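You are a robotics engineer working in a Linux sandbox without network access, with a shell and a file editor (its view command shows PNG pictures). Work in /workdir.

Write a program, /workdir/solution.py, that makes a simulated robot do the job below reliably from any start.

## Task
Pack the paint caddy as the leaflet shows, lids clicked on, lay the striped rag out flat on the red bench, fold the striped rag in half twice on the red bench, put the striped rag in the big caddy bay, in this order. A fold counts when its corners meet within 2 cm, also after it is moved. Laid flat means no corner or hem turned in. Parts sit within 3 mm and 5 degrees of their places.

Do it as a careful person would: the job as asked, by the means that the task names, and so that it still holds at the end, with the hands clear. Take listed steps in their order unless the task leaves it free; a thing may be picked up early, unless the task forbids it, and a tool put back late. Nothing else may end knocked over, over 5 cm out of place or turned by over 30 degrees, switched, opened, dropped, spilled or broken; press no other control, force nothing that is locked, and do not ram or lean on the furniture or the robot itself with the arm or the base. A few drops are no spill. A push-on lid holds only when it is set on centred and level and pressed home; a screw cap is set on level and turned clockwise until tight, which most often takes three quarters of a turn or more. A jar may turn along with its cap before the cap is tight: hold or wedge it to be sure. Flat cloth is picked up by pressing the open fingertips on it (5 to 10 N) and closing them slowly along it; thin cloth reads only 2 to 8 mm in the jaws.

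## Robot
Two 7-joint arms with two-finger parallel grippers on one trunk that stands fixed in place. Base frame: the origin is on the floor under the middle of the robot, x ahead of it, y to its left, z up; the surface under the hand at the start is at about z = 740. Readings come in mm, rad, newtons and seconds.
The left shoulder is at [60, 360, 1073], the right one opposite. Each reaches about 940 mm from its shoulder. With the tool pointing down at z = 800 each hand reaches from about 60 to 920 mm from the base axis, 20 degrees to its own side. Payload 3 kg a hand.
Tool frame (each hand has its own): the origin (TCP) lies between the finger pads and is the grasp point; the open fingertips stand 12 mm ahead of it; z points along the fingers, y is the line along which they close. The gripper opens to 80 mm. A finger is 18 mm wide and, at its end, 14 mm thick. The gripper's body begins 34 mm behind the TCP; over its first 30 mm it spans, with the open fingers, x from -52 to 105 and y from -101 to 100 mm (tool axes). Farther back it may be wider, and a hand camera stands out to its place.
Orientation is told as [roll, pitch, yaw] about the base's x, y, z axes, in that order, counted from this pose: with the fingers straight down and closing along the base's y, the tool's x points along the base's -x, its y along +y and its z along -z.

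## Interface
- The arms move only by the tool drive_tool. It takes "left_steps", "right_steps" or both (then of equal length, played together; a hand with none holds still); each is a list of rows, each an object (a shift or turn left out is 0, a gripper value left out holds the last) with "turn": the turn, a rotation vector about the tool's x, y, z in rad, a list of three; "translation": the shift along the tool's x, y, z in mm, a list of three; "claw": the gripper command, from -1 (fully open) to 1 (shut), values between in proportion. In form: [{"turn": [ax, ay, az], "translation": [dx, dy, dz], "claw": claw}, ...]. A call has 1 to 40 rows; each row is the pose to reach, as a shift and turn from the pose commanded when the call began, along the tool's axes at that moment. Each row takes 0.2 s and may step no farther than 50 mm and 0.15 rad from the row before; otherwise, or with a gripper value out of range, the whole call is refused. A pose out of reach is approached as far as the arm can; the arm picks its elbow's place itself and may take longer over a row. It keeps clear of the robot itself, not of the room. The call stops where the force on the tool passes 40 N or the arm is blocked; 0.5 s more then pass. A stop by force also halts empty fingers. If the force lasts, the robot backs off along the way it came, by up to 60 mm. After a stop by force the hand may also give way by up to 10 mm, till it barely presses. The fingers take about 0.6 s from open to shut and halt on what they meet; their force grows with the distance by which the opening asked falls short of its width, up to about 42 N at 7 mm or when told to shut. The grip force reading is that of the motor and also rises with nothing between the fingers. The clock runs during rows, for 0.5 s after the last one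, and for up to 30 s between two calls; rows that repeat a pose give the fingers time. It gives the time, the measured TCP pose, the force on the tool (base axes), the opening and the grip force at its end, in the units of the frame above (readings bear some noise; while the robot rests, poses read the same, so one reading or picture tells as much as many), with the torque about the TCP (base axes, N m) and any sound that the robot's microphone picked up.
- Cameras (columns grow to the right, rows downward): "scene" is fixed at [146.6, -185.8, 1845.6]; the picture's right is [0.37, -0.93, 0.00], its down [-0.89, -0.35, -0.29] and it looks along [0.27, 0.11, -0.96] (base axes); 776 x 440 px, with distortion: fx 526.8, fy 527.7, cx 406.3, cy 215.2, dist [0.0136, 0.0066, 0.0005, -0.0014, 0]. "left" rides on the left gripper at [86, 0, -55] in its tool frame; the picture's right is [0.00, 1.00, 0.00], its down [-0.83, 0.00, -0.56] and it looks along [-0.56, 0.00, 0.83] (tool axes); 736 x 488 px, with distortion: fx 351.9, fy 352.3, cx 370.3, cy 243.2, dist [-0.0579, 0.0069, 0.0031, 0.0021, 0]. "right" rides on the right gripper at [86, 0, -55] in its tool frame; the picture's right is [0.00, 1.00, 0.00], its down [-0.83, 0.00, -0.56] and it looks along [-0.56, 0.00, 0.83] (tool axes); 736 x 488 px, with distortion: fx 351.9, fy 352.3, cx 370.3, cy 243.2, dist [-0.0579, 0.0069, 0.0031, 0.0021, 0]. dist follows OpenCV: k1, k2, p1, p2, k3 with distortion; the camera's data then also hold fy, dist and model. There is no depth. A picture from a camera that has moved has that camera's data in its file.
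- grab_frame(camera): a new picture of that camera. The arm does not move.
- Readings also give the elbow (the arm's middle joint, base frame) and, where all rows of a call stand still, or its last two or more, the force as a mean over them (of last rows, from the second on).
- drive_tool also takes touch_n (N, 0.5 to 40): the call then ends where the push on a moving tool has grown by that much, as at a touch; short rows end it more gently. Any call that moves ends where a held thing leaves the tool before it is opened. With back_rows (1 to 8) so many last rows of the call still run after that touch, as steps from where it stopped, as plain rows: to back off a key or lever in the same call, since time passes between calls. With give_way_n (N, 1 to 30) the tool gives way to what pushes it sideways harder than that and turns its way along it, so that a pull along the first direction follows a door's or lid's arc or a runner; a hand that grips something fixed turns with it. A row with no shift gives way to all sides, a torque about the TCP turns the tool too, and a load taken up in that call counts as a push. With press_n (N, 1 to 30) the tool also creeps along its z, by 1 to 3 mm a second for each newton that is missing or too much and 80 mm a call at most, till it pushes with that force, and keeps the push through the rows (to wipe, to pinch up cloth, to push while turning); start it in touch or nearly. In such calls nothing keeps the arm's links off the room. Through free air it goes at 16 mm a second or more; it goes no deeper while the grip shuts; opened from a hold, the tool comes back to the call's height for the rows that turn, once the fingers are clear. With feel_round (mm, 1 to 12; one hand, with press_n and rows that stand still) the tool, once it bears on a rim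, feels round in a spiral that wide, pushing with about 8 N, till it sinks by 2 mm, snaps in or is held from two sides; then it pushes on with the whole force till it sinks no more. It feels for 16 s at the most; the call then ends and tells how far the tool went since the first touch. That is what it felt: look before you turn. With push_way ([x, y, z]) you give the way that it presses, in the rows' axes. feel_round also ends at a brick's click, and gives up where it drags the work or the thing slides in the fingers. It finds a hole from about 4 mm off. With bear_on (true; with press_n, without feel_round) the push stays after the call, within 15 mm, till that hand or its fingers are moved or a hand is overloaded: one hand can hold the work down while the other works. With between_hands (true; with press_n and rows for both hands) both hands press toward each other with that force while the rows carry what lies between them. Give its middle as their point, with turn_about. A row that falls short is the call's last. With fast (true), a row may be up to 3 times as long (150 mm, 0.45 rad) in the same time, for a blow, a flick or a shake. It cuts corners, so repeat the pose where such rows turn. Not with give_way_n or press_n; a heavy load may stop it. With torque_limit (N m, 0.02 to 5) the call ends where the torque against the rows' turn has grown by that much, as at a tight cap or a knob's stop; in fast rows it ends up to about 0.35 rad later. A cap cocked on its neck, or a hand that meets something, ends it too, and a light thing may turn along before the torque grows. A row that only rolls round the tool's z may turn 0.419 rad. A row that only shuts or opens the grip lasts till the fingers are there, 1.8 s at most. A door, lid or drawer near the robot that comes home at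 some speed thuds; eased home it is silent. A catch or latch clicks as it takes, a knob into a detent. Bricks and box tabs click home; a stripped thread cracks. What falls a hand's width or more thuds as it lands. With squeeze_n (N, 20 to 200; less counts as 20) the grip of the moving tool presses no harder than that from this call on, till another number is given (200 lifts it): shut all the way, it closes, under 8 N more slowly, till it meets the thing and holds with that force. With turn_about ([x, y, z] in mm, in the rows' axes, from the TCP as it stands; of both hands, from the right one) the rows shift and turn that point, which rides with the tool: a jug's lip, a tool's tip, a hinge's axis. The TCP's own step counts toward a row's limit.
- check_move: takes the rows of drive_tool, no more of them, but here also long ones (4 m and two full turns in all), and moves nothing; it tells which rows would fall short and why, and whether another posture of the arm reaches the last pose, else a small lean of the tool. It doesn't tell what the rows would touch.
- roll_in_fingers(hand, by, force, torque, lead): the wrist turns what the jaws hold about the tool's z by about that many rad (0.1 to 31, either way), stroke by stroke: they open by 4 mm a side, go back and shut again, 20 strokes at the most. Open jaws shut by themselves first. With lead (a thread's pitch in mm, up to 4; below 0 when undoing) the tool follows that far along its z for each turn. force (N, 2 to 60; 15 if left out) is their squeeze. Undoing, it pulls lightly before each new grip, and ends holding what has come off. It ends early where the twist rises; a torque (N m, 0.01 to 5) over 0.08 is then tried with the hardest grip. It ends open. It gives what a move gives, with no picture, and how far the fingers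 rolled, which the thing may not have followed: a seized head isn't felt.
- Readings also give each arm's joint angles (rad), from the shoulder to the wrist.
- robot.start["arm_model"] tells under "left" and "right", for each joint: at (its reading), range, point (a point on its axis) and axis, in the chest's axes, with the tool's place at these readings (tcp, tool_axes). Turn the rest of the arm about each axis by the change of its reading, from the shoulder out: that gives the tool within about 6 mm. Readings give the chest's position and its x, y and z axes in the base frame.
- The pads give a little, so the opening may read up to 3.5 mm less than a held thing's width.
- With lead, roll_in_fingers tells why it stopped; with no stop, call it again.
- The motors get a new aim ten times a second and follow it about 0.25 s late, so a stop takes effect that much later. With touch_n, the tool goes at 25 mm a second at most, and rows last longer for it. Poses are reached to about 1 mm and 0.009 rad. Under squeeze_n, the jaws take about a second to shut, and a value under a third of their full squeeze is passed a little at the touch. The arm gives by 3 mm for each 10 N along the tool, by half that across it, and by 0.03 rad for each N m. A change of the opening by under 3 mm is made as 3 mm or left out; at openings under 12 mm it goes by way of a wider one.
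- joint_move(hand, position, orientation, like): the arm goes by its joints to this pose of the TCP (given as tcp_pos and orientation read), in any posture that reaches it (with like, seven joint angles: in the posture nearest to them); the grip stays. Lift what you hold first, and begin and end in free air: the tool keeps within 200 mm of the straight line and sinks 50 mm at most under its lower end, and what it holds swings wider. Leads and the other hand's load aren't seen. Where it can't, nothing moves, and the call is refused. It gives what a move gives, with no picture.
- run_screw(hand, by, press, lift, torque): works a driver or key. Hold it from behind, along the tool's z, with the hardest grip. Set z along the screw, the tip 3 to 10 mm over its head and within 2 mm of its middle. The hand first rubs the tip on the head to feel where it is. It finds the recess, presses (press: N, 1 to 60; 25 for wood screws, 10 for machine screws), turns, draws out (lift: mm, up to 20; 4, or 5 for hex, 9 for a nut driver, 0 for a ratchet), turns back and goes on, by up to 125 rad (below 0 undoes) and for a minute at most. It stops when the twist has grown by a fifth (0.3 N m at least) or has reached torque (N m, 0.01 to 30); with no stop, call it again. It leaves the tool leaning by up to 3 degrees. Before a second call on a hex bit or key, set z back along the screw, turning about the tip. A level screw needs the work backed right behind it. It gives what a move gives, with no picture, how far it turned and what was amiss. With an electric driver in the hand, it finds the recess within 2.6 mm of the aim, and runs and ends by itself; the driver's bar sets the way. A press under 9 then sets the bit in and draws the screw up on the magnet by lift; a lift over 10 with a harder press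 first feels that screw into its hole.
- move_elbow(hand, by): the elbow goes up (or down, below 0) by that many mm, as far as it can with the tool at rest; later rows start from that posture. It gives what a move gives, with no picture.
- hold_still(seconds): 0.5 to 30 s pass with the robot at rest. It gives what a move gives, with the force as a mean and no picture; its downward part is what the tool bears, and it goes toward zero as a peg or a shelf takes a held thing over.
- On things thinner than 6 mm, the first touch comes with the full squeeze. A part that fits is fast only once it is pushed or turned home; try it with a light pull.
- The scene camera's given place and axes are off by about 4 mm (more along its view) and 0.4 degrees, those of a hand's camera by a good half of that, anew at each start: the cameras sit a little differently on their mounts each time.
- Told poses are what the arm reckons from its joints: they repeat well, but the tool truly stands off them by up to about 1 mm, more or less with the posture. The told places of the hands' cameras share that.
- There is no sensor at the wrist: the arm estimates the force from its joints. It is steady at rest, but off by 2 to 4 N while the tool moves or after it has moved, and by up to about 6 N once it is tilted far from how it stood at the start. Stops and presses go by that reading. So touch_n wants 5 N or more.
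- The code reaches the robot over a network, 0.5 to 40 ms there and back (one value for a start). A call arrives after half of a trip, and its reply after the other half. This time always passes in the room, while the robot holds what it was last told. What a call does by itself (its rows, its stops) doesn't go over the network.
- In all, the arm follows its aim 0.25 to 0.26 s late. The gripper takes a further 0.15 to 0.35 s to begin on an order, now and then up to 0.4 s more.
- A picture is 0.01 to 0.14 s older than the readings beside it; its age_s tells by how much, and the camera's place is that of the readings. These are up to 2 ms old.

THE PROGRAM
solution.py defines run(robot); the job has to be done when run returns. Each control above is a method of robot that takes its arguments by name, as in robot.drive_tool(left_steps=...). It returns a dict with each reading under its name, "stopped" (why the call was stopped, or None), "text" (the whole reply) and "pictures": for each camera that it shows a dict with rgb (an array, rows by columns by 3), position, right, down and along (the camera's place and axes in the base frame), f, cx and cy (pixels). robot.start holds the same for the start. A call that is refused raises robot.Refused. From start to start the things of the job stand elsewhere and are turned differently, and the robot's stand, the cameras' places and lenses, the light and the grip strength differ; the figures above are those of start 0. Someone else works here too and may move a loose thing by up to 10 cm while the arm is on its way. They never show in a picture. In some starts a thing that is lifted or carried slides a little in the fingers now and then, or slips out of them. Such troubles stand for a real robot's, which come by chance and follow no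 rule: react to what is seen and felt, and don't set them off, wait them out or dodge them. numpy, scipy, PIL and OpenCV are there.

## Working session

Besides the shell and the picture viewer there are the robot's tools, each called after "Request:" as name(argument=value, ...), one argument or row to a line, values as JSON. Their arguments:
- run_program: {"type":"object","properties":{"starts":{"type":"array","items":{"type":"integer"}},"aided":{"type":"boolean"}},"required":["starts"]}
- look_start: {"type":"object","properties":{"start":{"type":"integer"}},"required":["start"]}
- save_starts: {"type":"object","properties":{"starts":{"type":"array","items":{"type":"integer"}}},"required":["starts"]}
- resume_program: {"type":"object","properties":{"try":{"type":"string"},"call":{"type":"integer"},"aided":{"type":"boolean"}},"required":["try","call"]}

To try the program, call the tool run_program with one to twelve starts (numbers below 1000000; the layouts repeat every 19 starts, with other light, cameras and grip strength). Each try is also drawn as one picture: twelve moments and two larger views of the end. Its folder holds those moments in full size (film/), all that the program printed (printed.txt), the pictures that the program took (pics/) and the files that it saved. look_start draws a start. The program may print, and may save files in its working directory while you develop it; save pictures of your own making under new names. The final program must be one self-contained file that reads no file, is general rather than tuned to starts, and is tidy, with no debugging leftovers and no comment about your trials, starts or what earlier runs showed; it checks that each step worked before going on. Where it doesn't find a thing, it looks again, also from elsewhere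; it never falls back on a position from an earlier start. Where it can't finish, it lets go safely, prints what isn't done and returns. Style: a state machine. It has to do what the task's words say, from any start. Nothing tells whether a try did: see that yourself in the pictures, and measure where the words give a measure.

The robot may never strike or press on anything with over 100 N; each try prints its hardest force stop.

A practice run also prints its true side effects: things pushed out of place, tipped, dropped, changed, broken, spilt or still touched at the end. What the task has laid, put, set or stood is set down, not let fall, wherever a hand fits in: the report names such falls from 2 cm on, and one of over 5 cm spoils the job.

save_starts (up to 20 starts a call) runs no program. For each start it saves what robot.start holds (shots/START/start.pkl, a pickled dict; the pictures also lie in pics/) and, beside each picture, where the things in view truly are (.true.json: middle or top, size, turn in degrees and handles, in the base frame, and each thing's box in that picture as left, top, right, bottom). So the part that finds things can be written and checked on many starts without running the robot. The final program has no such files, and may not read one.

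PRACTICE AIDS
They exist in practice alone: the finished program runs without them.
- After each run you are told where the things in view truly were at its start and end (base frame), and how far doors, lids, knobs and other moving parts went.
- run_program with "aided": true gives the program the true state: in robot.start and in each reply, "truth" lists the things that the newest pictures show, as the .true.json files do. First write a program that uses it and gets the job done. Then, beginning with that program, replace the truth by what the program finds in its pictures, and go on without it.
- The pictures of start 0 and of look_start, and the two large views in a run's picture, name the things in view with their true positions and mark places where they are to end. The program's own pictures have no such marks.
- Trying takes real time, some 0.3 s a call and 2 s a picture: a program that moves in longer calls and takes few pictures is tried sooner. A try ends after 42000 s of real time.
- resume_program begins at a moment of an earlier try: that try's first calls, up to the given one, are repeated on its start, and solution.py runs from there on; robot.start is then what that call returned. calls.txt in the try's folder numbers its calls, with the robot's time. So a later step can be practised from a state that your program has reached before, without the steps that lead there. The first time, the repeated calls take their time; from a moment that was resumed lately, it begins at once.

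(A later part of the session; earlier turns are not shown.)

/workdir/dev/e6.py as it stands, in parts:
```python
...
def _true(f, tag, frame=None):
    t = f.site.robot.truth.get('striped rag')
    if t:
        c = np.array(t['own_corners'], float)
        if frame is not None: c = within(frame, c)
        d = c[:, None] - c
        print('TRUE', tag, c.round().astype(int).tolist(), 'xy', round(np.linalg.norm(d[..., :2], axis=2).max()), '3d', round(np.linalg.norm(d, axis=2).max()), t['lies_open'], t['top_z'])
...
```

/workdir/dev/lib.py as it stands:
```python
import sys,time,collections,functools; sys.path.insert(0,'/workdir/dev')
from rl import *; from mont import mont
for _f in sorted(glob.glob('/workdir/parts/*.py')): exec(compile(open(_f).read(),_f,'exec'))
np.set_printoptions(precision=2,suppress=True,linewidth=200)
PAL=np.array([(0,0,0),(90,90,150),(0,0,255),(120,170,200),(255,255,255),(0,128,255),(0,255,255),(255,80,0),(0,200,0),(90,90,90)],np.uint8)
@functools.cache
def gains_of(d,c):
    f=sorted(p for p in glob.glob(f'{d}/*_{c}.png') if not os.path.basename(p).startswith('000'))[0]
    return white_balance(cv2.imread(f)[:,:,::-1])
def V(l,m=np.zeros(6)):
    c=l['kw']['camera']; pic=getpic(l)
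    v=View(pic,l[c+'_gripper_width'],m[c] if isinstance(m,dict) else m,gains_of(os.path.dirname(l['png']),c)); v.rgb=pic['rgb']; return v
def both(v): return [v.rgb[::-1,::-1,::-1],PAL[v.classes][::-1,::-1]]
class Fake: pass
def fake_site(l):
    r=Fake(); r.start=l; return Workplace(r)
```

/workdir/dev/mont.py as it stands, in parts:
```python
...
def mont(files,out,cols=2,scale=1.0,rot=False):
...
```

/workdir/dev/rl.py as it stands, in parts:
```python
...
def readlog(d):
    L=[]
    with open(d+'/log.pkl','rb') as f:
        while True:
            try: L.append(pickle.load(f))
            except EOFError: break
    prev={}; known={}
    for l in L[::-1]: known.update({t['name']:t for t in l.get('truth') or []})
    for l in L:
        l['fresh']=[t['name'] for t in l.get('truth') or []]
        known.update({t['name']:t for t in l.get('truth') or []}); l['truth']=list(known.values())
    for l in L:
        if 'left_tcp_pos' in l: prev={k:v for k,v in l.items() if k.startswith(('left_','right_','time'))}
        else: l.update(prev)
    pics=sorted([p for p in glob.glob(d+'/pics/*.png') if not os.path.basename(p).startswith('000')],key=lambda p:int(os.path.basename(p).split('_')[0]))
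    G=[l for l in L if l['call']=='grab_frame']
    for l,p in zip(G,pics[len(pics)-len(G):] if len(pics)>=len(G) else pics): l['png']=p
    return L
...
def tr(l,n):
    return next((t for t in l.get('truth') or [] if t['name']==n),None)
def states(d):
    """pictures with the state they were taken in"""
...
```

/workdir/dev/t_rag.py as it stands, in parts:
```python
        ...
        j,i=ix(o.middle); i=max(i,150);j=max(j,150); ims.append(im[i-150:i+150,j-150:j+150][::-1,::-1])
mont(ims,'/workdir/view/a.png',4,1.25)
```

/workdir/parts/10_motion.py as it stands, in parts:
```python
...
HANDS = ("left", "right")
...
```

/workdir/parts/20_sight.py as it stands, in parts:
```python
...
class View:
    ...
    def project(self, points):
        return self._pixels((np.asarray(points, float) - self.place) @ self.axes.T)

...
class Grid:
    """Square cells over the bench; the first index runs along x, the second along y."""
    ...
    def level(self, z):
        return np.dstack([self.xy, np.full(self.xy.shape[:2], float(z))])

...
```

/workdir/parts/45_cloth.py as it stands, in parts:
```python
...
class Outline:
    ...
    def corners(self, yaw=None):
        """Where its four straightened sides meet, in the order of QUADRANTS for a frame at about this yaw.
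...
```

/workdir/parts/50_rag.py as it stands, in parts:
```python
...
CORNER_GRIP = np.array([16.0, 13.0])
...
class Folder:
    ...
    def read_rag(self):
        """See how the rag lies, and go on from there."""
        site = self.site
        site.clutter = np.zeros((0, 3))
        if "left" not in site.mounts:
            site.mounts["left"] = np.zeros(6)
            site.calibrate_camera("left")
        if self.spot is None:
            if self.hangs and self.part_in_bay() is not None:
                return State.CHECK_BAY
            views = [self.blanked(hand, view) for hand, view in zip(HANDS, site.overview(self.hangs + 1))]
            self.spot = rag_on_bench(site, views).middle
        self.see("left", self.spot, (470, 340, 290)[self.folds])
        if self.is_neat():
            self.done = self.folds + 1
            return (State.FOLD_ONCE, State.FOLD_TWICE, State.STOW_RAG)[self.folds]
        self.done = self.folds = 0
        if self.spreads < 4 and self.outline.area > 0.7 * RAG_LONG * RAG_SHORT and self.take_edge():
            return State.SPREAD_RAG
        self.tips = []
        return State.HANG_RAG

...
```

```bash
cd /workdir && grep -n "def fold_twice" -A48 dev/50_rag_tandem.py.txt; cat dev/e4_021.py | head -120
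```

```text
337:    def fold_twice(self):
338-        """Take both layers by the hem next to the caddy and lay it over on the opposite one."""
339-        arms = self.arms
340-        lifted, target = hem_frames(self.frame)
341-        poses = shifted(pair(130, 0.3), lifted, (HEM_ANCHOR * HEM_OPENING / 2 - HEM_GRIP, 0, PINCH_Z + 3))
342-        self.close_in(lifted, 130, 0.3, HEM_OPENING)
343-        self.pinch(poses, HEM_OPENING, -HEM_ANCHOR * heading(lifted[2]))
344-        start, low = between(arms.aim["right"][0], arms.aim["left"][0]), arms.aim["left"][0][2]
345-
346-        def arc(shares):
347-            goal = subframe(target, HEM_SHORT, 0)
348-            goal[2] = start[2] + wrap(goal[2] - start[2])
349-            self.follow([shifted(pair(130, 0.3, HEM_ROLL * min(1.0, 1.2 * share)), start + share * (goal - start),
350-                                 (0, 0, low + share * (HEM_Z - low) + 95 * math.sin(math.pi * share)))
351-                         for share in shares], speed=120)
352-            self.check_hold()
353-
354-        arc(np.arange(1, 6) / 10)
355-        views = [self.site.look(hand) for hand in HANDS]
356-        found, score = match_pattern(views, self.outline.pattern(target, 60), BENCH_Z + 3, target, 30,
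357-                                     target[2] + np.radians(np.arange(-4, 4.1, 1)), 1.0)
358-        target = found if score > 0.4 else target
359-        arc(np.arange(6, 11) / 10)
360-        onward = at(-heading(target[2]), 0)
361-        self.let_go(36, [30 * onward + 12 * UP, 42 * onward + 60 * UP])
362-        self.follow(self.closing_in(subframe(target, 70, 0), 130, 0.3)[::-1])
363-        corners = self.see("left", placed(target, (70, 0)), 280).corners(self.frame[2])
364-        lengths, widths = side_lengths(corners)
365-        if abs(lengths - RAG_LONG / 2).max() > 25 or abs(widths - RAG_SHORT / 2).max() > 20:
366-            raise Setback("the corners of the second fold do not meet")
367-        self.frame, self.done = at(corners[:2].mean(axis=0), bearing(corners[1] - corners[0])), 3
368-        return State.STOW_RAG
369-
370-    def stow_rag(self):
371-        """Draw the folded rag by its crease over the caddy's side, so that its layers never hang free."""
372-        site, arms, frame = self.site, self.arms, self.frame
373-        site.find_caddy_from_above()
374-        poses = shifted({"right": (np.zeros(3), attitude())}, frame, (0, 8, PINCH_Z + 3))
375-        self.approach(poses, 44)
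376-        self.pinch(poses, 44, heading(frame[2] + math.pi / 2))
377-        lined_up = (0.6 * STOW_PATH[0][0] + 0.4 * within(site.caddy, frame[:2])[1], *STOW_PATH[0][1:])
378-        stations = [shifted({"right": (np.zeros(3), attitude(0, 0, roll))}, site.caddy, (0, y, z))
379-                    for y, z, roll in [lined_up] + STOW_PATH]
380-        self.follow([{"right": (at(arms.aim["right"][0], lined_up[1]), arms.aim["right"][1])}] + stations, speed=70)
381-        self.check_hold()
382-        onward = at(heading(site.caddy[2] - math.pi / 2), 0)
383-        arms.move("right", arms.aim["right"][0] + 4 * onward - 9 * UP, touch_n=8)
384-        self.let_go(26, [3 * onward + 15 * UP, 10 * onward + 50 * UP])
385-        return State.CHECK_BAY
def run(robot):
    site = dev_site(robot); arms = site.arms
    c = corners(site, 'flat', 'left')
    mid = c[:, :2].mean(0); line = bearing(c[0] + c[3] - c[1] - c[2])
    arms.travel({h: arms.route(h, *p, 860) for h, p in tandem(at(mid, 860), math.pi / 2, 400, 0.25).items()})
    both(site, [tandem(at(mid, 860), math.pi / 4, 260, 0.25), tandem(at(mid, 860), line, 190, 0.25)], 240)
    pinch(site, {h: (p[:2], a) for h, (p, a) in tandem(at(mid, 0), line, 190, 0.25).items()}, z=760)
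    corners(site, 'pinched', 'right')
    both(site, [tandem(at(mid, 970), line, 190, 0.25)] + [tandem(at(mid + s * (np.array([720, 12]) - mid), 970), line + s * (math.pi / 2 - line), 190, 0.25) for s in np.arange(1, 7) / 6], 150)
    corners(site, 'hung', 'right')
    both(site, [tandem((x, 12, z), math.pi / 2, 190, 0.25) for x, z in ((650, 935), (470, 785), (445, 765))])
    corners(site, 'laid', 'right')
    arms.jaws(HANDS, [40])
    to(site, **{h: [arms.aim[h][0] + UP * 100] for h in HANDS})
    c = top_view(site, 'left', (550, 12), 'folded', 330)
    far = [k for k in range(4) if c[k][1] > 0]; near = [k for k in range(4) if c[k][1] < 0]
    a, b = c[near, :2].mean(0), c[far, :2].mean(0)
    line = bearing(b - a) - math.pi / 2
    u, v = heading(line), heading(line + math.pi / 2)
    mid = a - 110 * u + 20 * v
    both(site, [tandem(at(mid + (0, 100), 900), math.pi / 2, 330, 0.25), tandem(at(mid + (0, 50), 880), math.pi / 4, 220, 0.3), tandem(at(mid, 860), line, 130, 0.3)], 240)
    pinch(site, {h: (p[:2], a) for h, (p, a) in tandem(at(mid, 0), line, 130, 0.3).items()}, z=762, opening=46)
    c = corners(site, 'pinched', 'left')
    start = (arms.aim['left'][0] + arms.aim['right'][0]) / 2
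    goal = at(c[far, :2].mean(0) - 110 * u - 32 * v, 778)
    path = [tandem(q, line, 130, 0.3, -0.4 * min(1, k / 8)) for k, q in enumerate(arc(start, goal, 95))]
    both(site, path[:5])
    corners(site, 'mid', 'left')
    both(site, path[5:])
    corners(site, 'over', 'left')
    arms.jaws(HANDS, [36])
    corners(site, 'open', 'left')
    to(site, speed=60, **{h: [arms.aim[h][0] + (0, 30, 12), arms.aim[h][0] + (0, 45, 60)] for h in HANDS})
    both(site, [tandem((540, 200, 900), math.pi / 4, 260, 0.25), tandem((540, 200, 900), math.pi / 2, 360, 0.25)], 240)
    c = top_view(site, 'right', (540, 60), 'twice', 260)
    box = np.array(robot.truth['striped rag']['corners'])
    q = box[np.argsort(box[:, 1])[:2], :2].mean(0) + (0, 20)
    B = attitude(0)
    pinch(site, {'right': (q, B)}, opening=56, steps=7, force=8, z=762)
    corners(site, 'pinched', 'right')
    p = arms.aim['right'][0]
    to(site, speed=100, right=[(515, -90, 785), (515, -165, 835)], left=[((450, 200, 930), attitude(-1.4, -0.7))])
    corners(site, 'before', 'left')
    to(site, speed=70, right=[(515, -245, 830)])
    corners(site, 'over', 'left'); corners(site, 'over', 'right')
    to(site, speed=70, right=[(515, -290, 795), (515, -328, 788)])
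    corners(site, 'laid', 'right')
    arms.jaws(['right'], [40])
    to(site, speed=60, right=[arms.aim['right'][0] + (0, -12, 15), arms.aim['right'][0] + (0, -25, 50)])
    c = top_view(site, 'right', (520, -280), 'bay', 300)
```

```bash
cd /workdir && cat > dev/v_spread.py <<'E'
from lib import *
import sys
ims=[]
for d in sorted(glob.glob(f'/workdir/runs/{sys.argv[1]}_start*')):
    S=states(d)
    for i,(s,l) in enumerate(S):
        if s.startswith('READ_RAG') and S[i-1][0].startswith('SPREAD'):
            t=tr(l,'striped rag'); v=V(l)
            c=np.array(t['own_corners'],float)
            g=Grid(np.array(t['centre'][:2]),290,1.5)
            cells=g.level(743)
            px=v.project(cells.reshape(-1,3)).reshape(cells.shape[:2]+(2,)).astype(np.float32)
            im=cv2.remap(v.rgb[:,:,::-1].copy(),px[...,0],px[...,1],cv2.INTER_LINEAR)
            for k,q in enumerate(c):
                ij=((q[:2]-g.origin)/g.cell).astype(int); cv2.circle(im,(int(ij[1]),int(ij[0])),4,(0,255,0),1)
            p=S[i-1][1]
            for h in HANDS:
                ij=((np.array(p[h+'_tcp_pos'][:2])-g.origin)/g.cell).astype(int); cv2.drawMarker(im,(int(ij[1]),int(ij[0])),(0,255,255),0,10,1)
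            im=im[::-1,::-1].copy()
            cv2.putText(im,f"{d[-2:]} #{l['n']} {t['lies_open']} z{[int(z-740) for z in c[:,2]]}",(4,14),0,0.5,(255,255,255),1)
            ims.append(im)
print(len(ims))
for k in range(0,len(ims),15): mont(ims[k:k+15],f'/workdir/view/sp{k//15}.png',5,1.0)
E
cd dev && python3 v_spread.py 026; python3 - <<'E'
import sys; sys.path.insert(0,'/workdir/dev')
from rl import *
L=readlog('/workdir/runs/026_start47'); print(tr(L[-60],'striped rag'))
E
```

```text
27
{'name': 'striped rag', 'centre': [559.0, 192.0, 743.0], 'corners': [[408.0, -13.0, 741.0], [686.0, -29.0, 741.0], [718.0, 395.0, 742.0], [462.0, 410.0, 741.0]], 'top_z': 768.0, 'own_corners': [[718.0, 395.0, 742.0], [468.0, 382.0, 741.0], [414.0, -17.0, 750.0], [686.0, -29.0, 741.0]], 'lies_open': 0.94}
```

View /workdir/view/sp0.png

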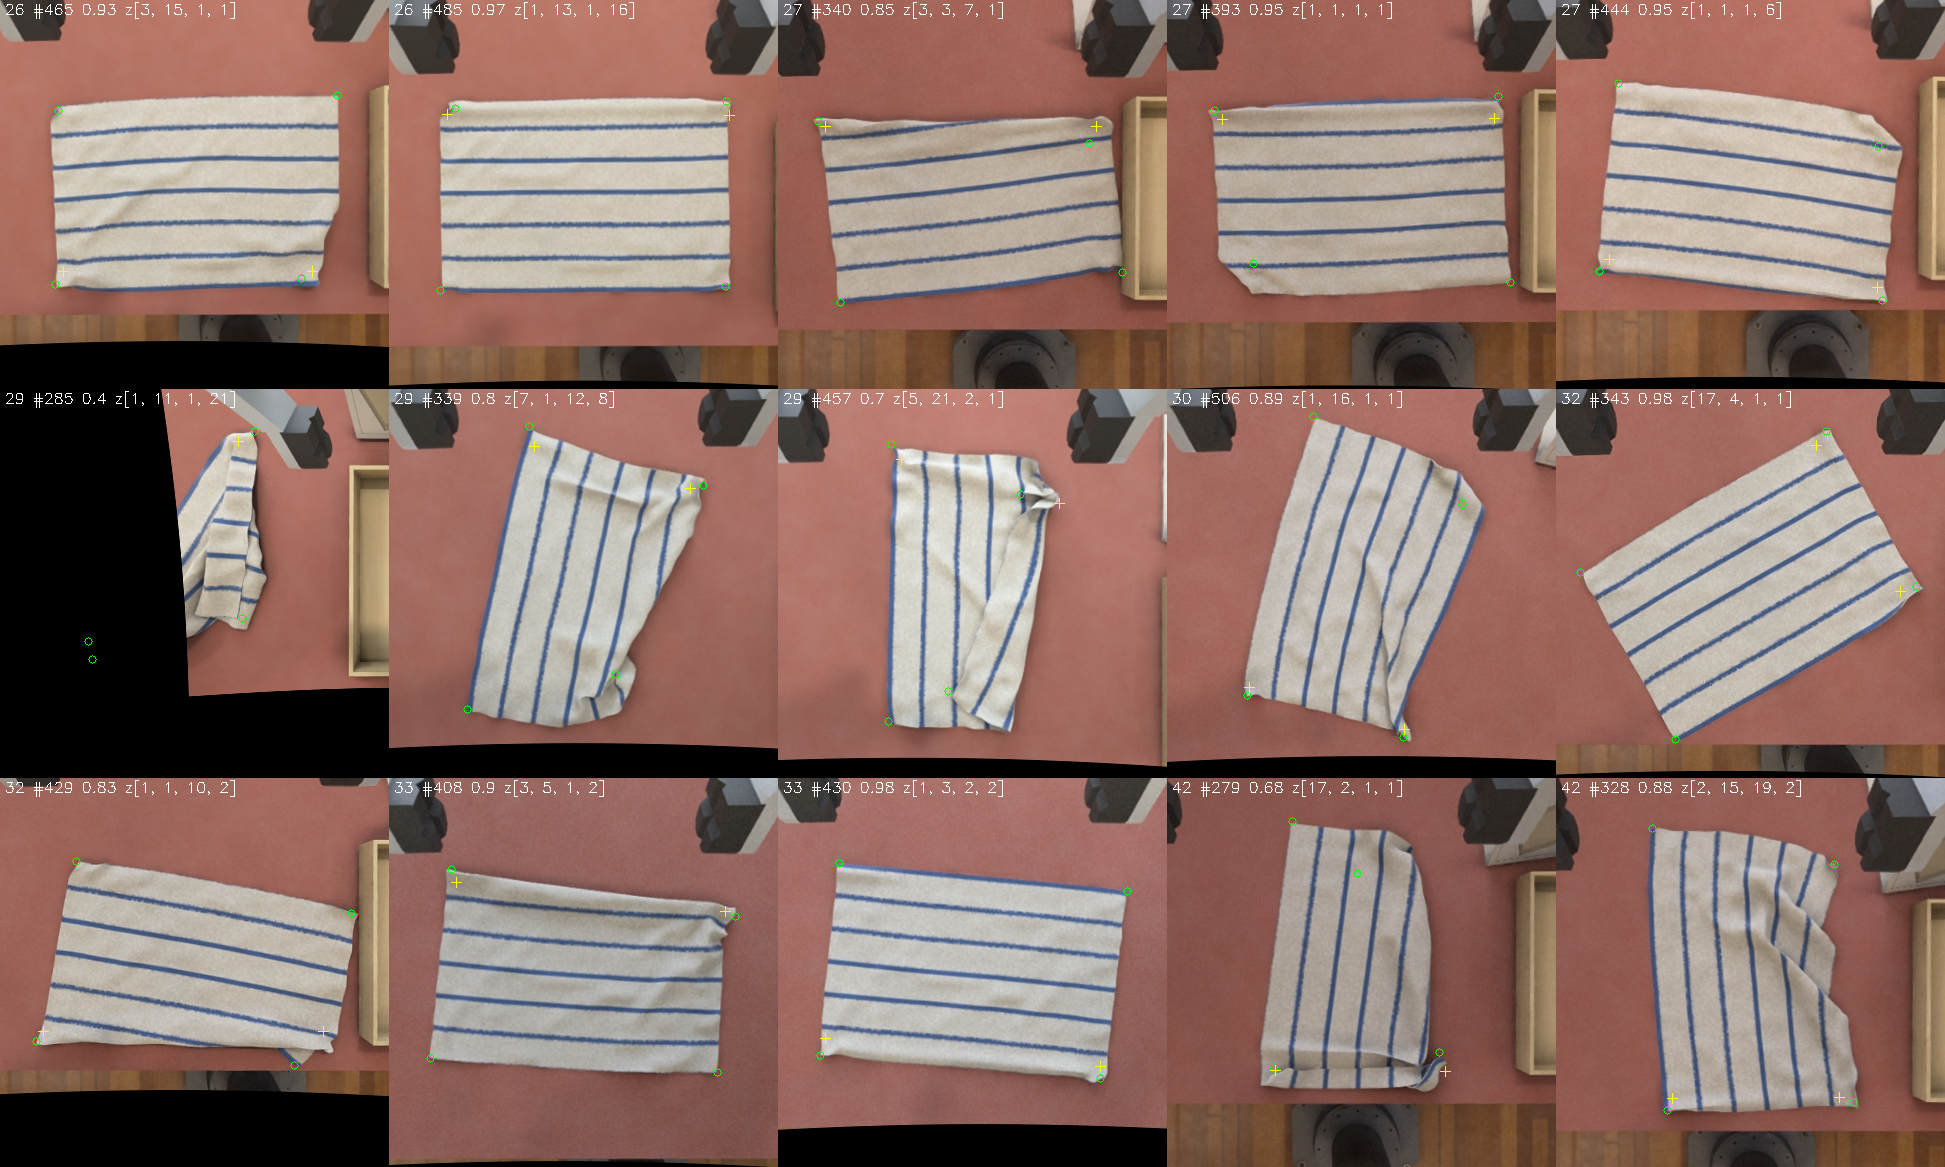

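View /workdir/view/sp1.png

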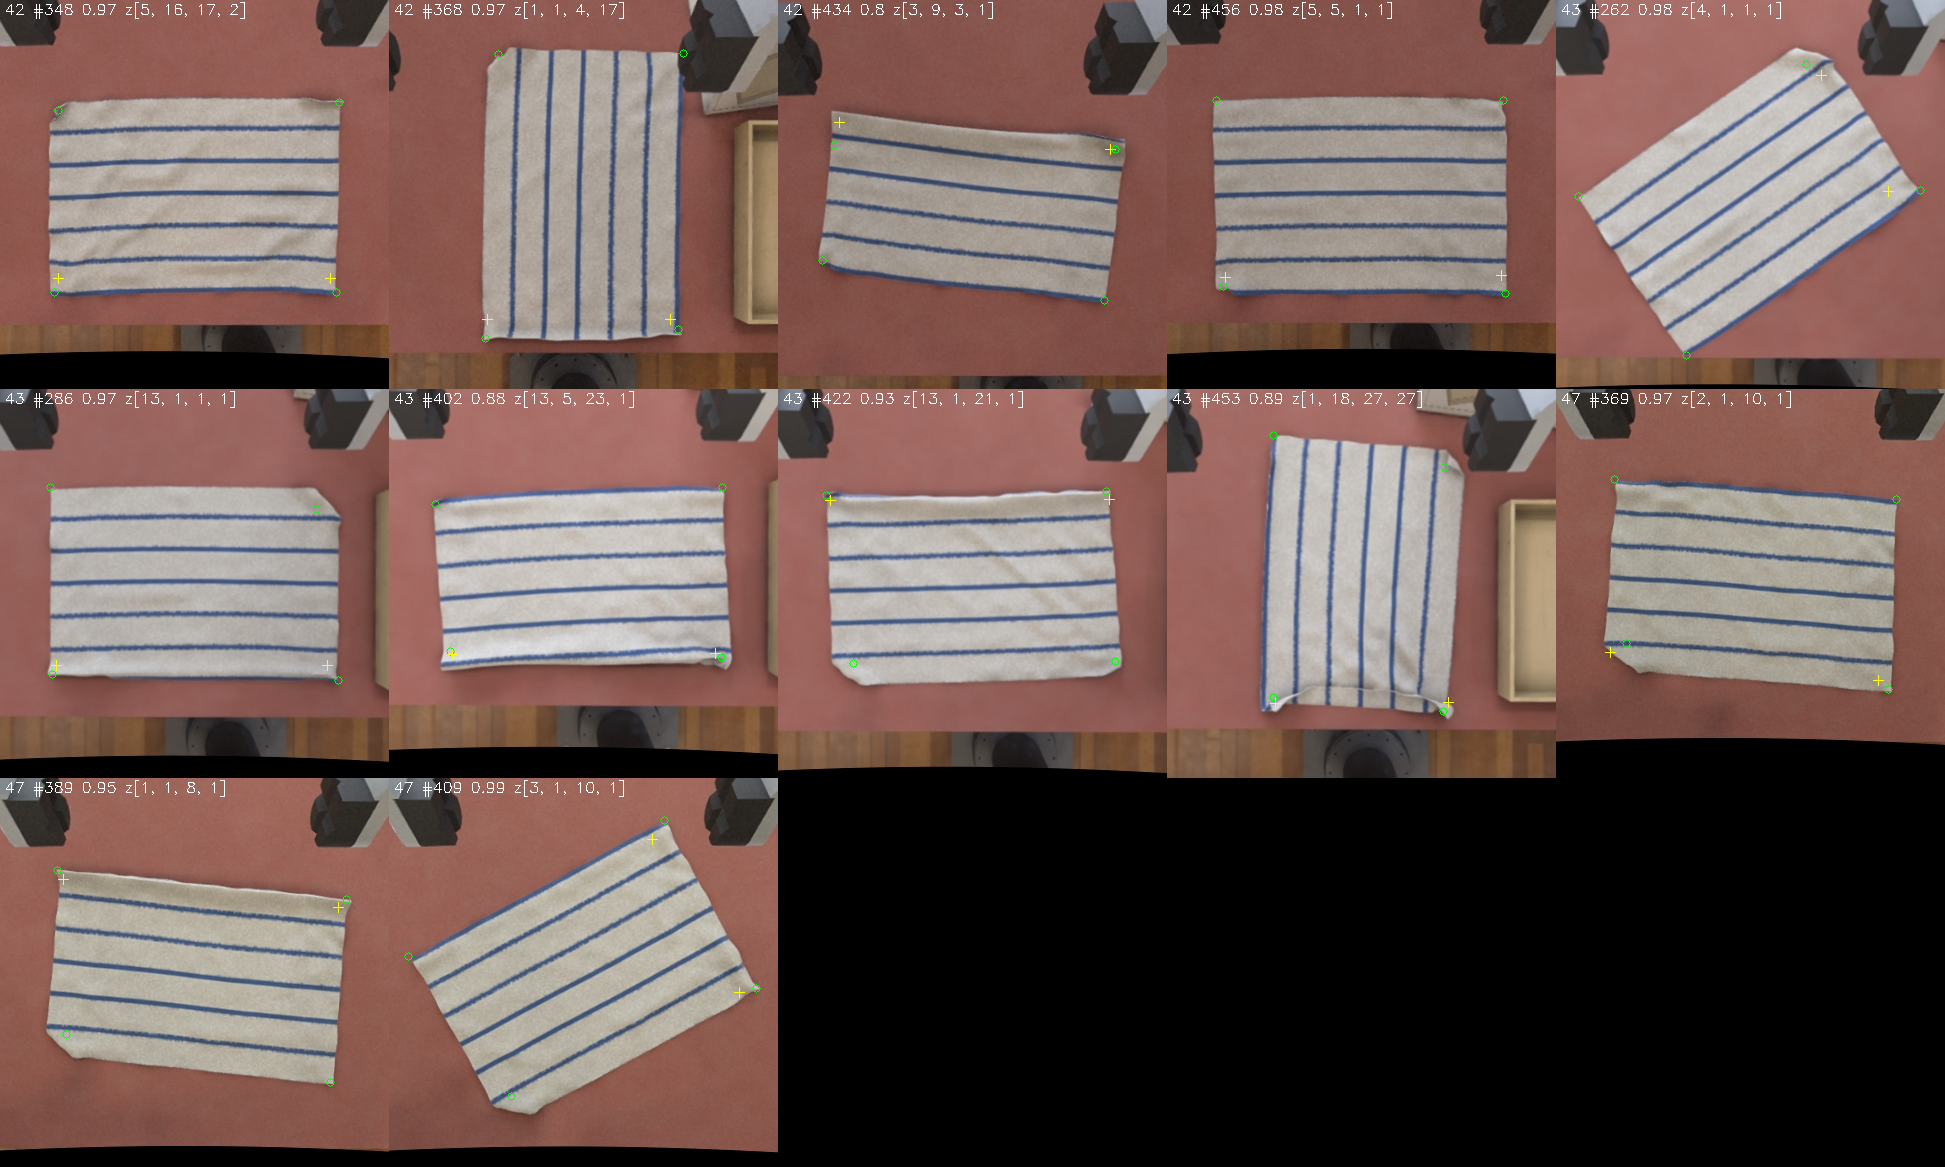

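```bash
cd /workdir
cd dev && python3 - <<'E'
from lib import *
for s,a,b in ((47,340,410),(43,225,290),(27,380,445)):
    print(s)
    for st,l in states(f'/workdir/runs/026_start{s}'):
        if a<=l['n']<=b and 'striped rag' in l['fresh']:
            t=tr(l,'striped rag'); print(l['n'],st[:10],l['kw']['camera'][0],l['time'],np.array(t['own_corners'],int).tolist(),'L',np.array(l['left_tcp_pos'],int),'R',np.array(l['right_tcp_pos'],int),l['left_gripper_width'],l['right_gripper_width'])
E
python3 -c "import mujoco" ; python3 -c "import numba"; which gcc g++ cc clang
```

```text
47
341 SPAN_RAG   l 575.4 [[397, 406, 983], [397, 295, 777], [415, -33, 1003], [410, 158, 790]] L [ 405  379 1019] R [ 405  -20 1015] 2.7 1.9
342 SPAN_RAG   r 575.4 [[397, 406, 983], [394, 295, 777], [415, -33, 1003], [404, 158, 791]] L [ 405  379 1019] R [ 405  -20 1015] 2.7 1.9
344 SPAN_RAG   l 579.3 [[673, 407, 742], [477, 316, 750], [714, -33, 747], [505, 162, 743]] L [705 378 765] R [703 -20 759] 2.7 1.9
345 SPAN_RAG   r 579.3 [[673, 407, 742], [477, 316, 750], [714, -33, 747], [505, 162, 743]] L [705 378 765] R [703 -20 759] 2.7 1.9
349 SPAN_RAG   l 584.4 [[678, 413, 741], [477, 316, 750], [715, -33, 747], [505, 161, 743]] L [609 303 979] R [705 -20 759] 80.1 1.9
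355 SPAN_RAG   r 595.4 [[659, 427, 747], [489, 324, 741], [714, -33, 747], [505, 161, 743]] L [499 313 754] R [704 -20 759] 1.5 1.9
356 SPAN_RAG   l 595.4 [[659, 427, 747], [489, 324, 741], [714, -33, 747], [505, 161, 743]] L [499 313 754] R [704 -20 759] 1.5 1.9
358 SPREAD_RAG r 603.8 [[781, 387, 765], [784, 344, 1009], [756, -46, 1032], [732, -33, 757]] L [ 793  361 1040] R [ 754  -29 1045] 1.5 1.9
359 SPREAD_RAG l 603.8 [[782, 388, 765], [785, 344, 1009], [756, -46, 1032], [728, -31, 757]] L [ 793  361 1040] R [ 754  -29 1045] 1.5 1.9
364 SPREAD_RAG r 612.2 [[718, 395, 742], [468, 382, 741], [415, -17, 750], [686, -29, 741]] L [455 400 763] R [414   0 763] 1.5 1.9
365 SPREAD_RAG l 612.2 [[718, 395, 742], [468, 382, 741], [414, -17, 750], [686, -29, 741]] L [455 400 763] R [414   0 763] 1.5 1.9
369 READ_RAG   l 620.0 [[716, 395, 742], [470, 377, 741], [401, -16, 750], [686, -29, 741]] L [ 648  191 1125] R [ 560 -400 1071] 79.6 39.8
375 READ_RAG   l 635.4 [[706, 394, 741], [483, 378, 741], [414, -18, 749], [674, -26, 741]] L [704 383 753] R [674 -12 753] 3.4 2.4
376 READ_RAG   r 635.4 [[706, 394, 741], [483, 378, 741], [414, -18, 749], [674, -26, 741]] L [704 383 753] R [674 -12 753] 3.4 2.4
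378 SPREAD_RAG l 643.5 [[390, 434, 1028], [406, 419, 775], [340, 4, 765], [345, 15, 1028]] L [ 388  423 1040] R [ 346   28 1040] 2.4 2.4
379 SPREAD_RAG r 643.5 [[390, 434, 1028], [407, 420, 775], [341, 5, 765], [345, 15, 1028]] L [ 388  423 1040] R [ 346   28 1040] 2.4 2.4
384 SPREAD_RAG l 652.2 [[728, 407, 748], [494, 392, 741], [421, -4, 748], [684, -30, 750]] L [726 395 761] R [684 -15 762] 2.4 2.4
385 SPREAD_RAG r 652.2 [[728, 407, 748], [494, 392, 741], [421, -4, 748], [684, -30, 750]] L [726 395 761] R [684 -15 762] 2.4 2.4
389 READ_RAG   l 659.9 [[739, 405, 741], [494, 392, 741], [421, -4, 748], [696, -29, 741]] L [ 649  210 1124] R [ 558 -400 1070] 80.1 40.5
395 READ_RAG   l 678.9 [[747, 389, 741], [494, 377, 741], [423, 8, 757], [704, -13, 743]] L [687 -10 754] R [433   7 753] 7.8 2.9
396 READ_RAG   r 678.9 [[747, 389, 741], [494, 377, 741], [423, 8, 757], [704, -13, 743]] L [687 -10 754] R [433   7 753] 7.8 2.9
398 SPREAD_RAG l 688.4 [[583, 552, 756], [359, 402, 779], [344, 392, 1176], [589, 531, 1166]] L [ 575  523 1178] R [ 351  397 1175] 7.3 2.7
399 SPREAD_RAG r 688.4 [[590, 543, 756], [363, 394, 779], [344, 392, 1176], [589, 530, 1166]] L [ 575  523 1178] R [ 351  397 1175] 7.3 2.7
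404 SPREAD_RAG l 697.9 [[625, 501, 743], [415, 346, 741], [564, 0, 765], [815, 141, 752]] L [801 134 763] R [571   4 761] 7.3 2.7
405 SPREAD_RAG r 697.9 [[625, 501, 743], [415, 346, 741], [564, 0, 765], [815, 142, 752]] L [801 134 763] R [571   4 761] 7.3 2.7
409 READ_RAG   l 705.9 [[625, 501, 743], [415, 346, 741], [578, -21, 750], [830, 117, 741]] L [ 661  247 1128] R [ 559 -399 1068] 80.1 39.8
43
225 HANG_RAG   r 309.8 [[624, 103, 744], [496, 164, 741], [644, 504, 748], [582, 431, 754]] L [568 496 796] R [ 571   55 1070] 3.9 79.8
231 SPAN_RAG   l 320.0 [[609, 112, 741], [499, 162, 741], [644, 504, 748], [584, 428, 763]] L [568 496 796] R [604 123 753] 3.9 2.1
232 SPAN_RAG   r 320.0 [[609, 112, 741], [499, 162, 741], [644, 504, 748], [584, 428, 763]] L [568 496 796] R [604 123 753] 3.9 2.1
234 SPAN_RAG   l 324.9 [[750, -15, 989], [747, 66, 770], [795, 425, 964], [769, 301, 1005]] L [ 756  373 1017] R [ 758   -2 1014] 3.9 1.8
235 SPAN_RAG   r 324.9 [[750, -15, 989], [746, 66, 770], [796, 425, 964], [769, 301, 1005]] L [ 756  373 1017] R [ 758   -2 1014] 3.9 1.8
237 SPAN_RAG   l 328.7 [[453, -17, 741], [660, 96, 741], [492, 431, 779], [477, 301, 759]] L [457 374 761] R [457  -1 764] 3.9 1.8
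238 SPAN_RAG   r 328.7 [[453, -17, 741], [660, 96, 741], [492, 431, 777], [476, 301, 759]] L [457 374 761] R [457  -1 764] 3.9 1.8
242 SPAN_RAG   l 338.4 [[452, -17, 741], [659, 96, 741], [503, 459, 741], [476, 297, 757]] L [709 324 978] R [457  -1 764] 80.1 1.8
248 SPAN_RAG   r 352.1 [[452, -17, 741], [661, 87, 741], [522, 452, 741], [484, 289, 755]] L [643  67 753] R [457  -1 764] 2.7 1.8
249 SPAN_RAG   l 352.1 [[452, -17, 741], [661, 87, 741], [522, 452, 741], [484, 289, 755]] L [643  67 753] R [457  -1 764] 2.7 1.8
251 SPREAD_RAG r 360.9 [[403, 466, 1154], [601, 555, 1146], [557, 574, 756], [362, 558, 803]] L [ 571  555 1178] R [ 396  455 1181] 2.7 1.8
252 SPREAD_RAG l 360.9 [[403, 465, 1154], [601, 555, 1147], [559, 571, 756], [362, 556, 802]] L [ 571  555 1178] R [ 396  455 1181] 2.7 1.8
257 SPREAD_RAG r 370.7 [[620, 52, 741], [811, 189, 741], [612, 531, 741], [374, 368, 741]] L [794 166 761] R [619  66 762] 2.7 1.8
258 SPREAD_RAG l 370.7 [[620, 52, 741], [811, 189, 741], [612, 531, 741], [374, 368, 741]] L [794 166 761] R [619  66 762] 2.7 1.8
262 READ_RAG   l 378.9 [[621, 17, 744], [810, 189, 741], [612, 531, 741], [374, 368, 741]] L [ 658  294 1137] R [ 557 -399 1070] 79.8 39.9
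264 READ_RAG   l 380.8 [[621, 17, 744], [810, 189, 741], [612, 531, 741], [374, 368, 741]] L [ 691  328 1118] R [ 557 -399 1070] 79.8 39.9
266 READ_RAG   l 383.8 [[621, 17, 744], [810, 189, 741], [612, 531, 741], [374, 368, 741]] L [ 660  225 1130] R [ 557 -399 1070] 79.8 39.9
272 READ_RAG   l 396.1 [[624, 28, 762], [803, 184, 741], [601, 526, 741], [384, 373, 741]] L [388 366 753] R [619  36 754] 2.7 2.7
273 READ_RAG   r 396.1 [[624, 28, 762], [803, 184, 741], [601, 526, 741], [384, 373, 741]] L [388 366 753] R [619  36 754] 2.7 2.7
275 SPREAD_RAG l 405.2 [[787, -66, 1046], [781, -45, 779], [805, 361, 760], [790, 357, 1028]] L [ 790  349 1040] R [ 788  -55 1038] 2.7 2.4
276 SPREAD_RAG r 405.2 [[787, -66, 1046], [779, -45, 779], [804, 360, 760], [790, 357, 1028]] L [ 790  349 1040] R [ 788  -55 1038] 2.7 2.4
281 SPREAD_RAG l 413.1 [[448, -67, 771], [682, -41, 741], [715, 359, 741], [447, 357, 748]] L [447 349 760] R [448 -56 762] 2.7 2.4
282 SPREAD_RAG r 413.1 [[448, -67, 771], [682, -41, 741], [715, 359, 741], [447, 357, 747]] L [447 349 760] R [448 -56 762] 2.7 2.4
286 READ_RAG   l 419.9 [[425, -73, 753], [682, -40, 741], [715, 359, 741], [434, 355, 741]] L [ 637  159 1132] R [ 559 -399 1070] 79.5 39.6
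27
380 SPAN_RAG   l 614.2 [[636, 433, 741], [462, 447, 756], [665, 173, 753], [470, 52, 747]] L [629 422 754] R [465  60 765] 3.8 2.2
382 SPREAD_RAG r 621.9 [[388, 428, 1029], [432, 382, 786], [419, -9, 787], [390, 12, 1024]] L [ 386  415 1042] R [ 385   17 1046] 2.3 2.2
383 SPREAD_RAG l 621.9 [[388, 428, 1029], [434, 383, 785], [420, -9, 787], [390, 12, 1024]] L [ 386  415 1042] R [ 385   17 1046] 2.3 2.2
388 SPREAD_RAG r 630.0 [[727, 434, 749], [509, 373, 741], [479, -13, 741], [731, 6, 741]] L [725 420 762] R [726  11 762] 2.3 2.2
389 SPREAD_RAG l 630.0 [[727, 434, 749], [509, 373, 741], [479, -13, 741], [731, 6, 741]] L [725 420 762] R [726  11 762] 2.3 2.2
393 READ_RAG   l 636.8 [[739, 432, 741], [509, 373, 741], [480, -12, 741], [760, 6, 741]] L [ 653  223 1133] R [ 560 -400 1069] 79.9 40.1
395 READ_RAG   l 638.7 [[739, 432, 741], [509, 373, 741], [480, -12, 741], [760, 6, 741]] L [ 691  263 1118] R [ 560 -399 1070] 79.9 40.1
401 HANG_RAG   l 654.7 [[737, 418, 743], [504, 360, 741], [495, 9, 741], [749, -10, 741]] L [517  30 753] R [ 559 -400 1070] 2.0 40.1
403 HANG_RAG   l 663.3 [[557, 38, 792], [638, 38, 895], [612, 36, 1213], [571, 93, 1017]] L [ 607   35 1250] R [ 560 -400 1070] 2.0 40.1
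405 HANG_RAG   l 669.4 [[533, 190, 741], [646, 249, 751], [605, 580, 761], [555, 433, 741]] L [604 588 798] R [ 560 -399 1070] 2.0 40.1
407 HANG_RAG   r 672.5 [[533, 190, 741], [646, 250, 751], [605, 580, 761], [554, 433, 741]] L [604 589 797] R [ 540   76 1106] 2.0 79.9
413 SPAN_RAG   l 686.1 [[548, 197, 742], [640, 251, 745], [605, 580, 762], [554, 433, 741]] L [605 588 798] R [545 210 755] 2.0 2.3
414 SPAN_RAG   r 686.1 [[548, 197, 742], [640, 251, 745], [605, 580, 762], [554, 433, 741]] L [605 588 798] R [545 210 755] 2.0 2.3
416 SPAN_RAG   l 691.4 [[392, 61, 1003], [370, 191, 787], [386, 450, 981], [374, 398, 792]] L [ 385  456 1017] R [ 387   74 1016] 2.0 2.3
417 SPAN_RAG   r 691.4 [[392, 62, 1003], [371, 191, 787], [386, 450, 981], [374, 399, 792]] L [ 385  456 1017] R [ 387   74 1016] 2.0 2.3
419 SPAN_RAG   l 695.1 [[689, 61, 745], [489, 201, 770], [666, 461, 742], [462, 412, 741]] L [685 458 762] R [683  73 758] 2.0 2.3
420 SPAN_RAG   r 695.1 [[689, 61, 745], [489, 201, 770], [666, 461, 742], [462, 412, 741]] L [685 458 762] R [683  73 758] 2.0 2.3
424 SPAN_RAG   l 700.1 [[689, 61, 745], [490, 201, 771], [698, 487, 746], [463, 413, 741]] L [589 399 976] R [683  74 758] 79.9 2.3
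430 SPAN_RAG   r 709.8 [[689, 61, 745], [489, 201, 770], [687, 504, 748], [480, 421, 742]] L [486 410 754] R [683  74 758] 2.2 2.3
431 SPAN_RAG   l 709.8 [[689, 61, 745], [489, 201, 770], [687, 504, 748], [480, 421, 742]] L [486 410 754] R [683  74 758] 2.2 2.3
433 SPREAD_RAG r 717.9 [[794, -5, 1029], [772, 8, 795], [819, 407, 770], [838, 408, 1028]] L [ 835  395 1039] R [ 793    5 1044] 2.2 2.3
434 SPREAD_RAG l 717.9 [[794, -5, 1029], [772, 9, 795], [818, 407, 770], [838, 408, 1028]] L [ 835  395 1039] R [ 793    5 1044] 2.2 2.3
439 SPREAD_RAG r 726.4 [[452, 22, 749], [666, 34, 741], [761, 423, 741], [499, 450, 749]] L [497 437 760] R [455  35 762] 2.2 2.3
440 SPREAD_RAG l 726.4 [[452, 22, 749], [666, 34, 741], [761, 423, 741], [499, 450, 749]] L [497 437 760] R [455  35 762] 2.2 2.3
444 READ_RAG   l 733.1 [[436, 28, 741], [666, 34, 741], [761, 423, 741], [479, 452, 746]] L [ 647  234 1139] R [ 559 -399 1071] 79.9 40.3Traceback (most recent call last):
  File "<string>", line 1, in <module>
    import numba
ModuleNotFoundError: No module named 'numba'
which: no gcc in (/usr/local/sbin:/usr/local/bin:/usr/sbin:/usr/bin:/sbin:/bin)
which: no g++ in (/usr/local/sbin:/usr/local/bin:/usr/sbin:/usr/bin:/sbin:/bin)
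which: no cc in (/usr/local/sbin:/usr/local/bin:/usr/sbin:/usr/bin:/sbin:/bin)
which: no clang in (/usr/local/sbin:/usr/local/bin:/usr/sbin:/usr/bin:/sbin:/bin)
```

```bash
cd /workdir
python3 -c "import mujoco; print(mujoco.__version__)"; python3 --version; nproc; free -g | head -2
```

```text
3.10.0
Python 3.13.15
2
               total        used        free      shared  buff/cache   available
Mem:               3           0           3           0           0           3
```

```bash
cd /workdir
cd dev && python3 - <<'E'
from lib import *
ims=[]
for s in (27,43,47,42,26,32):
    S=states(f'/workdir/runs/026_start{s}')
    k=[i for i,(st,l) in enumerate(S) if st.startswith('HANG')][0]
    l=S[k-1][1]
    t=tr(l,'striped rag'); v=V(l); c=np.array(t['own_corners'],float); print(s,c.tolist(),t['top_z'],S[k][1]['left_tcp_pos'],S[k][1]['left_gripper_width'])
    im=v.rgb[:,:,::-1].copy(); p=v.project(np.array(t['centre'],float)).ravel().astype(int)
    im=cv2.copyMakeBorder(im,200,200,200,200,0)[p[1]+200-130:p[1]+200+130,p[0]+200-130:p[0]+200+130]; im=cv2.resize(im,None,fx=2.3,fy=2.3,interpolation=cv2.INTER_CUBIC)
    for j,q in enumerate(list(c)+[np.array(S[k][1]['left_tcp_pos'])]):
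        u=((v.project(q).ravel()-p+130)*2.3).astype(int); cv2.circle(im,tuple(map(int,u)),4,(0,255,0),1); cv2.putText(im,'0123G'[j],tuple(map(int,u+5)),0,0.6,(0,200,0),2)
    ims.append(im)
mont(ims,'/workdir/view/a.png',3)
E
cd ..; grep -m1 -H "== FOLD_ONCE" runs/02[345]_*/printed.txt
```

```text
27 [[611.0, 206.0, 741.0], [693.0, 259.0, 742.0], [886.0, 237.0, 741.0], [778.0, 119.0, 777.0]] 794.0 [838.8, 206.6, 755.9] 4.3
43 [[561.0, 106.0, 741.0], [643.0, 159.0, 742.0], [836.0, 137.0, 741.0], [728.0, 19.0, 777.0]] 794.0 [783.9, 105.5, 757.4] 3.9
47 [[511.0, 56.0, 741.0], [593.0, 109.0, 742.0], [786.0, 87.0, 741.0], [678.0, -31.0, 777.0]] 794.0 [738.9, 54.6, 755.9] 4.8
42 [[561.0, 56.0, 741.0], [642.0, 109.0, 742.0], [836.0, 87.0, 741.0], [728.0, -31.0, 777.0]] 794.0 [784.6, 54.9, 755.9] 4.5
26 [[598.0, 166.0, 741.0], [647.0, 205.0, 741.0], [834.0, 206.0, 741.0], [650.0, 69.0, 741.0]] 797.0 [791.7, 170.1, 755.5] 2.2
32 [[555.0, 180.0, 741.0], [632.0, 237.0, 741.0], [818.0, 233.0, 741.0], [666.0, 72.0, 741.0]] 809.0 [763.3, 208.4, 756.9] 0.0
runs/023_start38/printed.txt:== FOLD_ONCE 
runs/023_start39/printed.txt:== FOLD_ONCE 
runs/023_start41/printed.txt:== FOLD_ONCE 
runs/023_start45/printed.txt:== FOLD_ONCE 
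runs/023_start46/printed.txt:== FOLD_ONCE 
runs/023_start55/printed.txt:== FOLD_ONCE 
```

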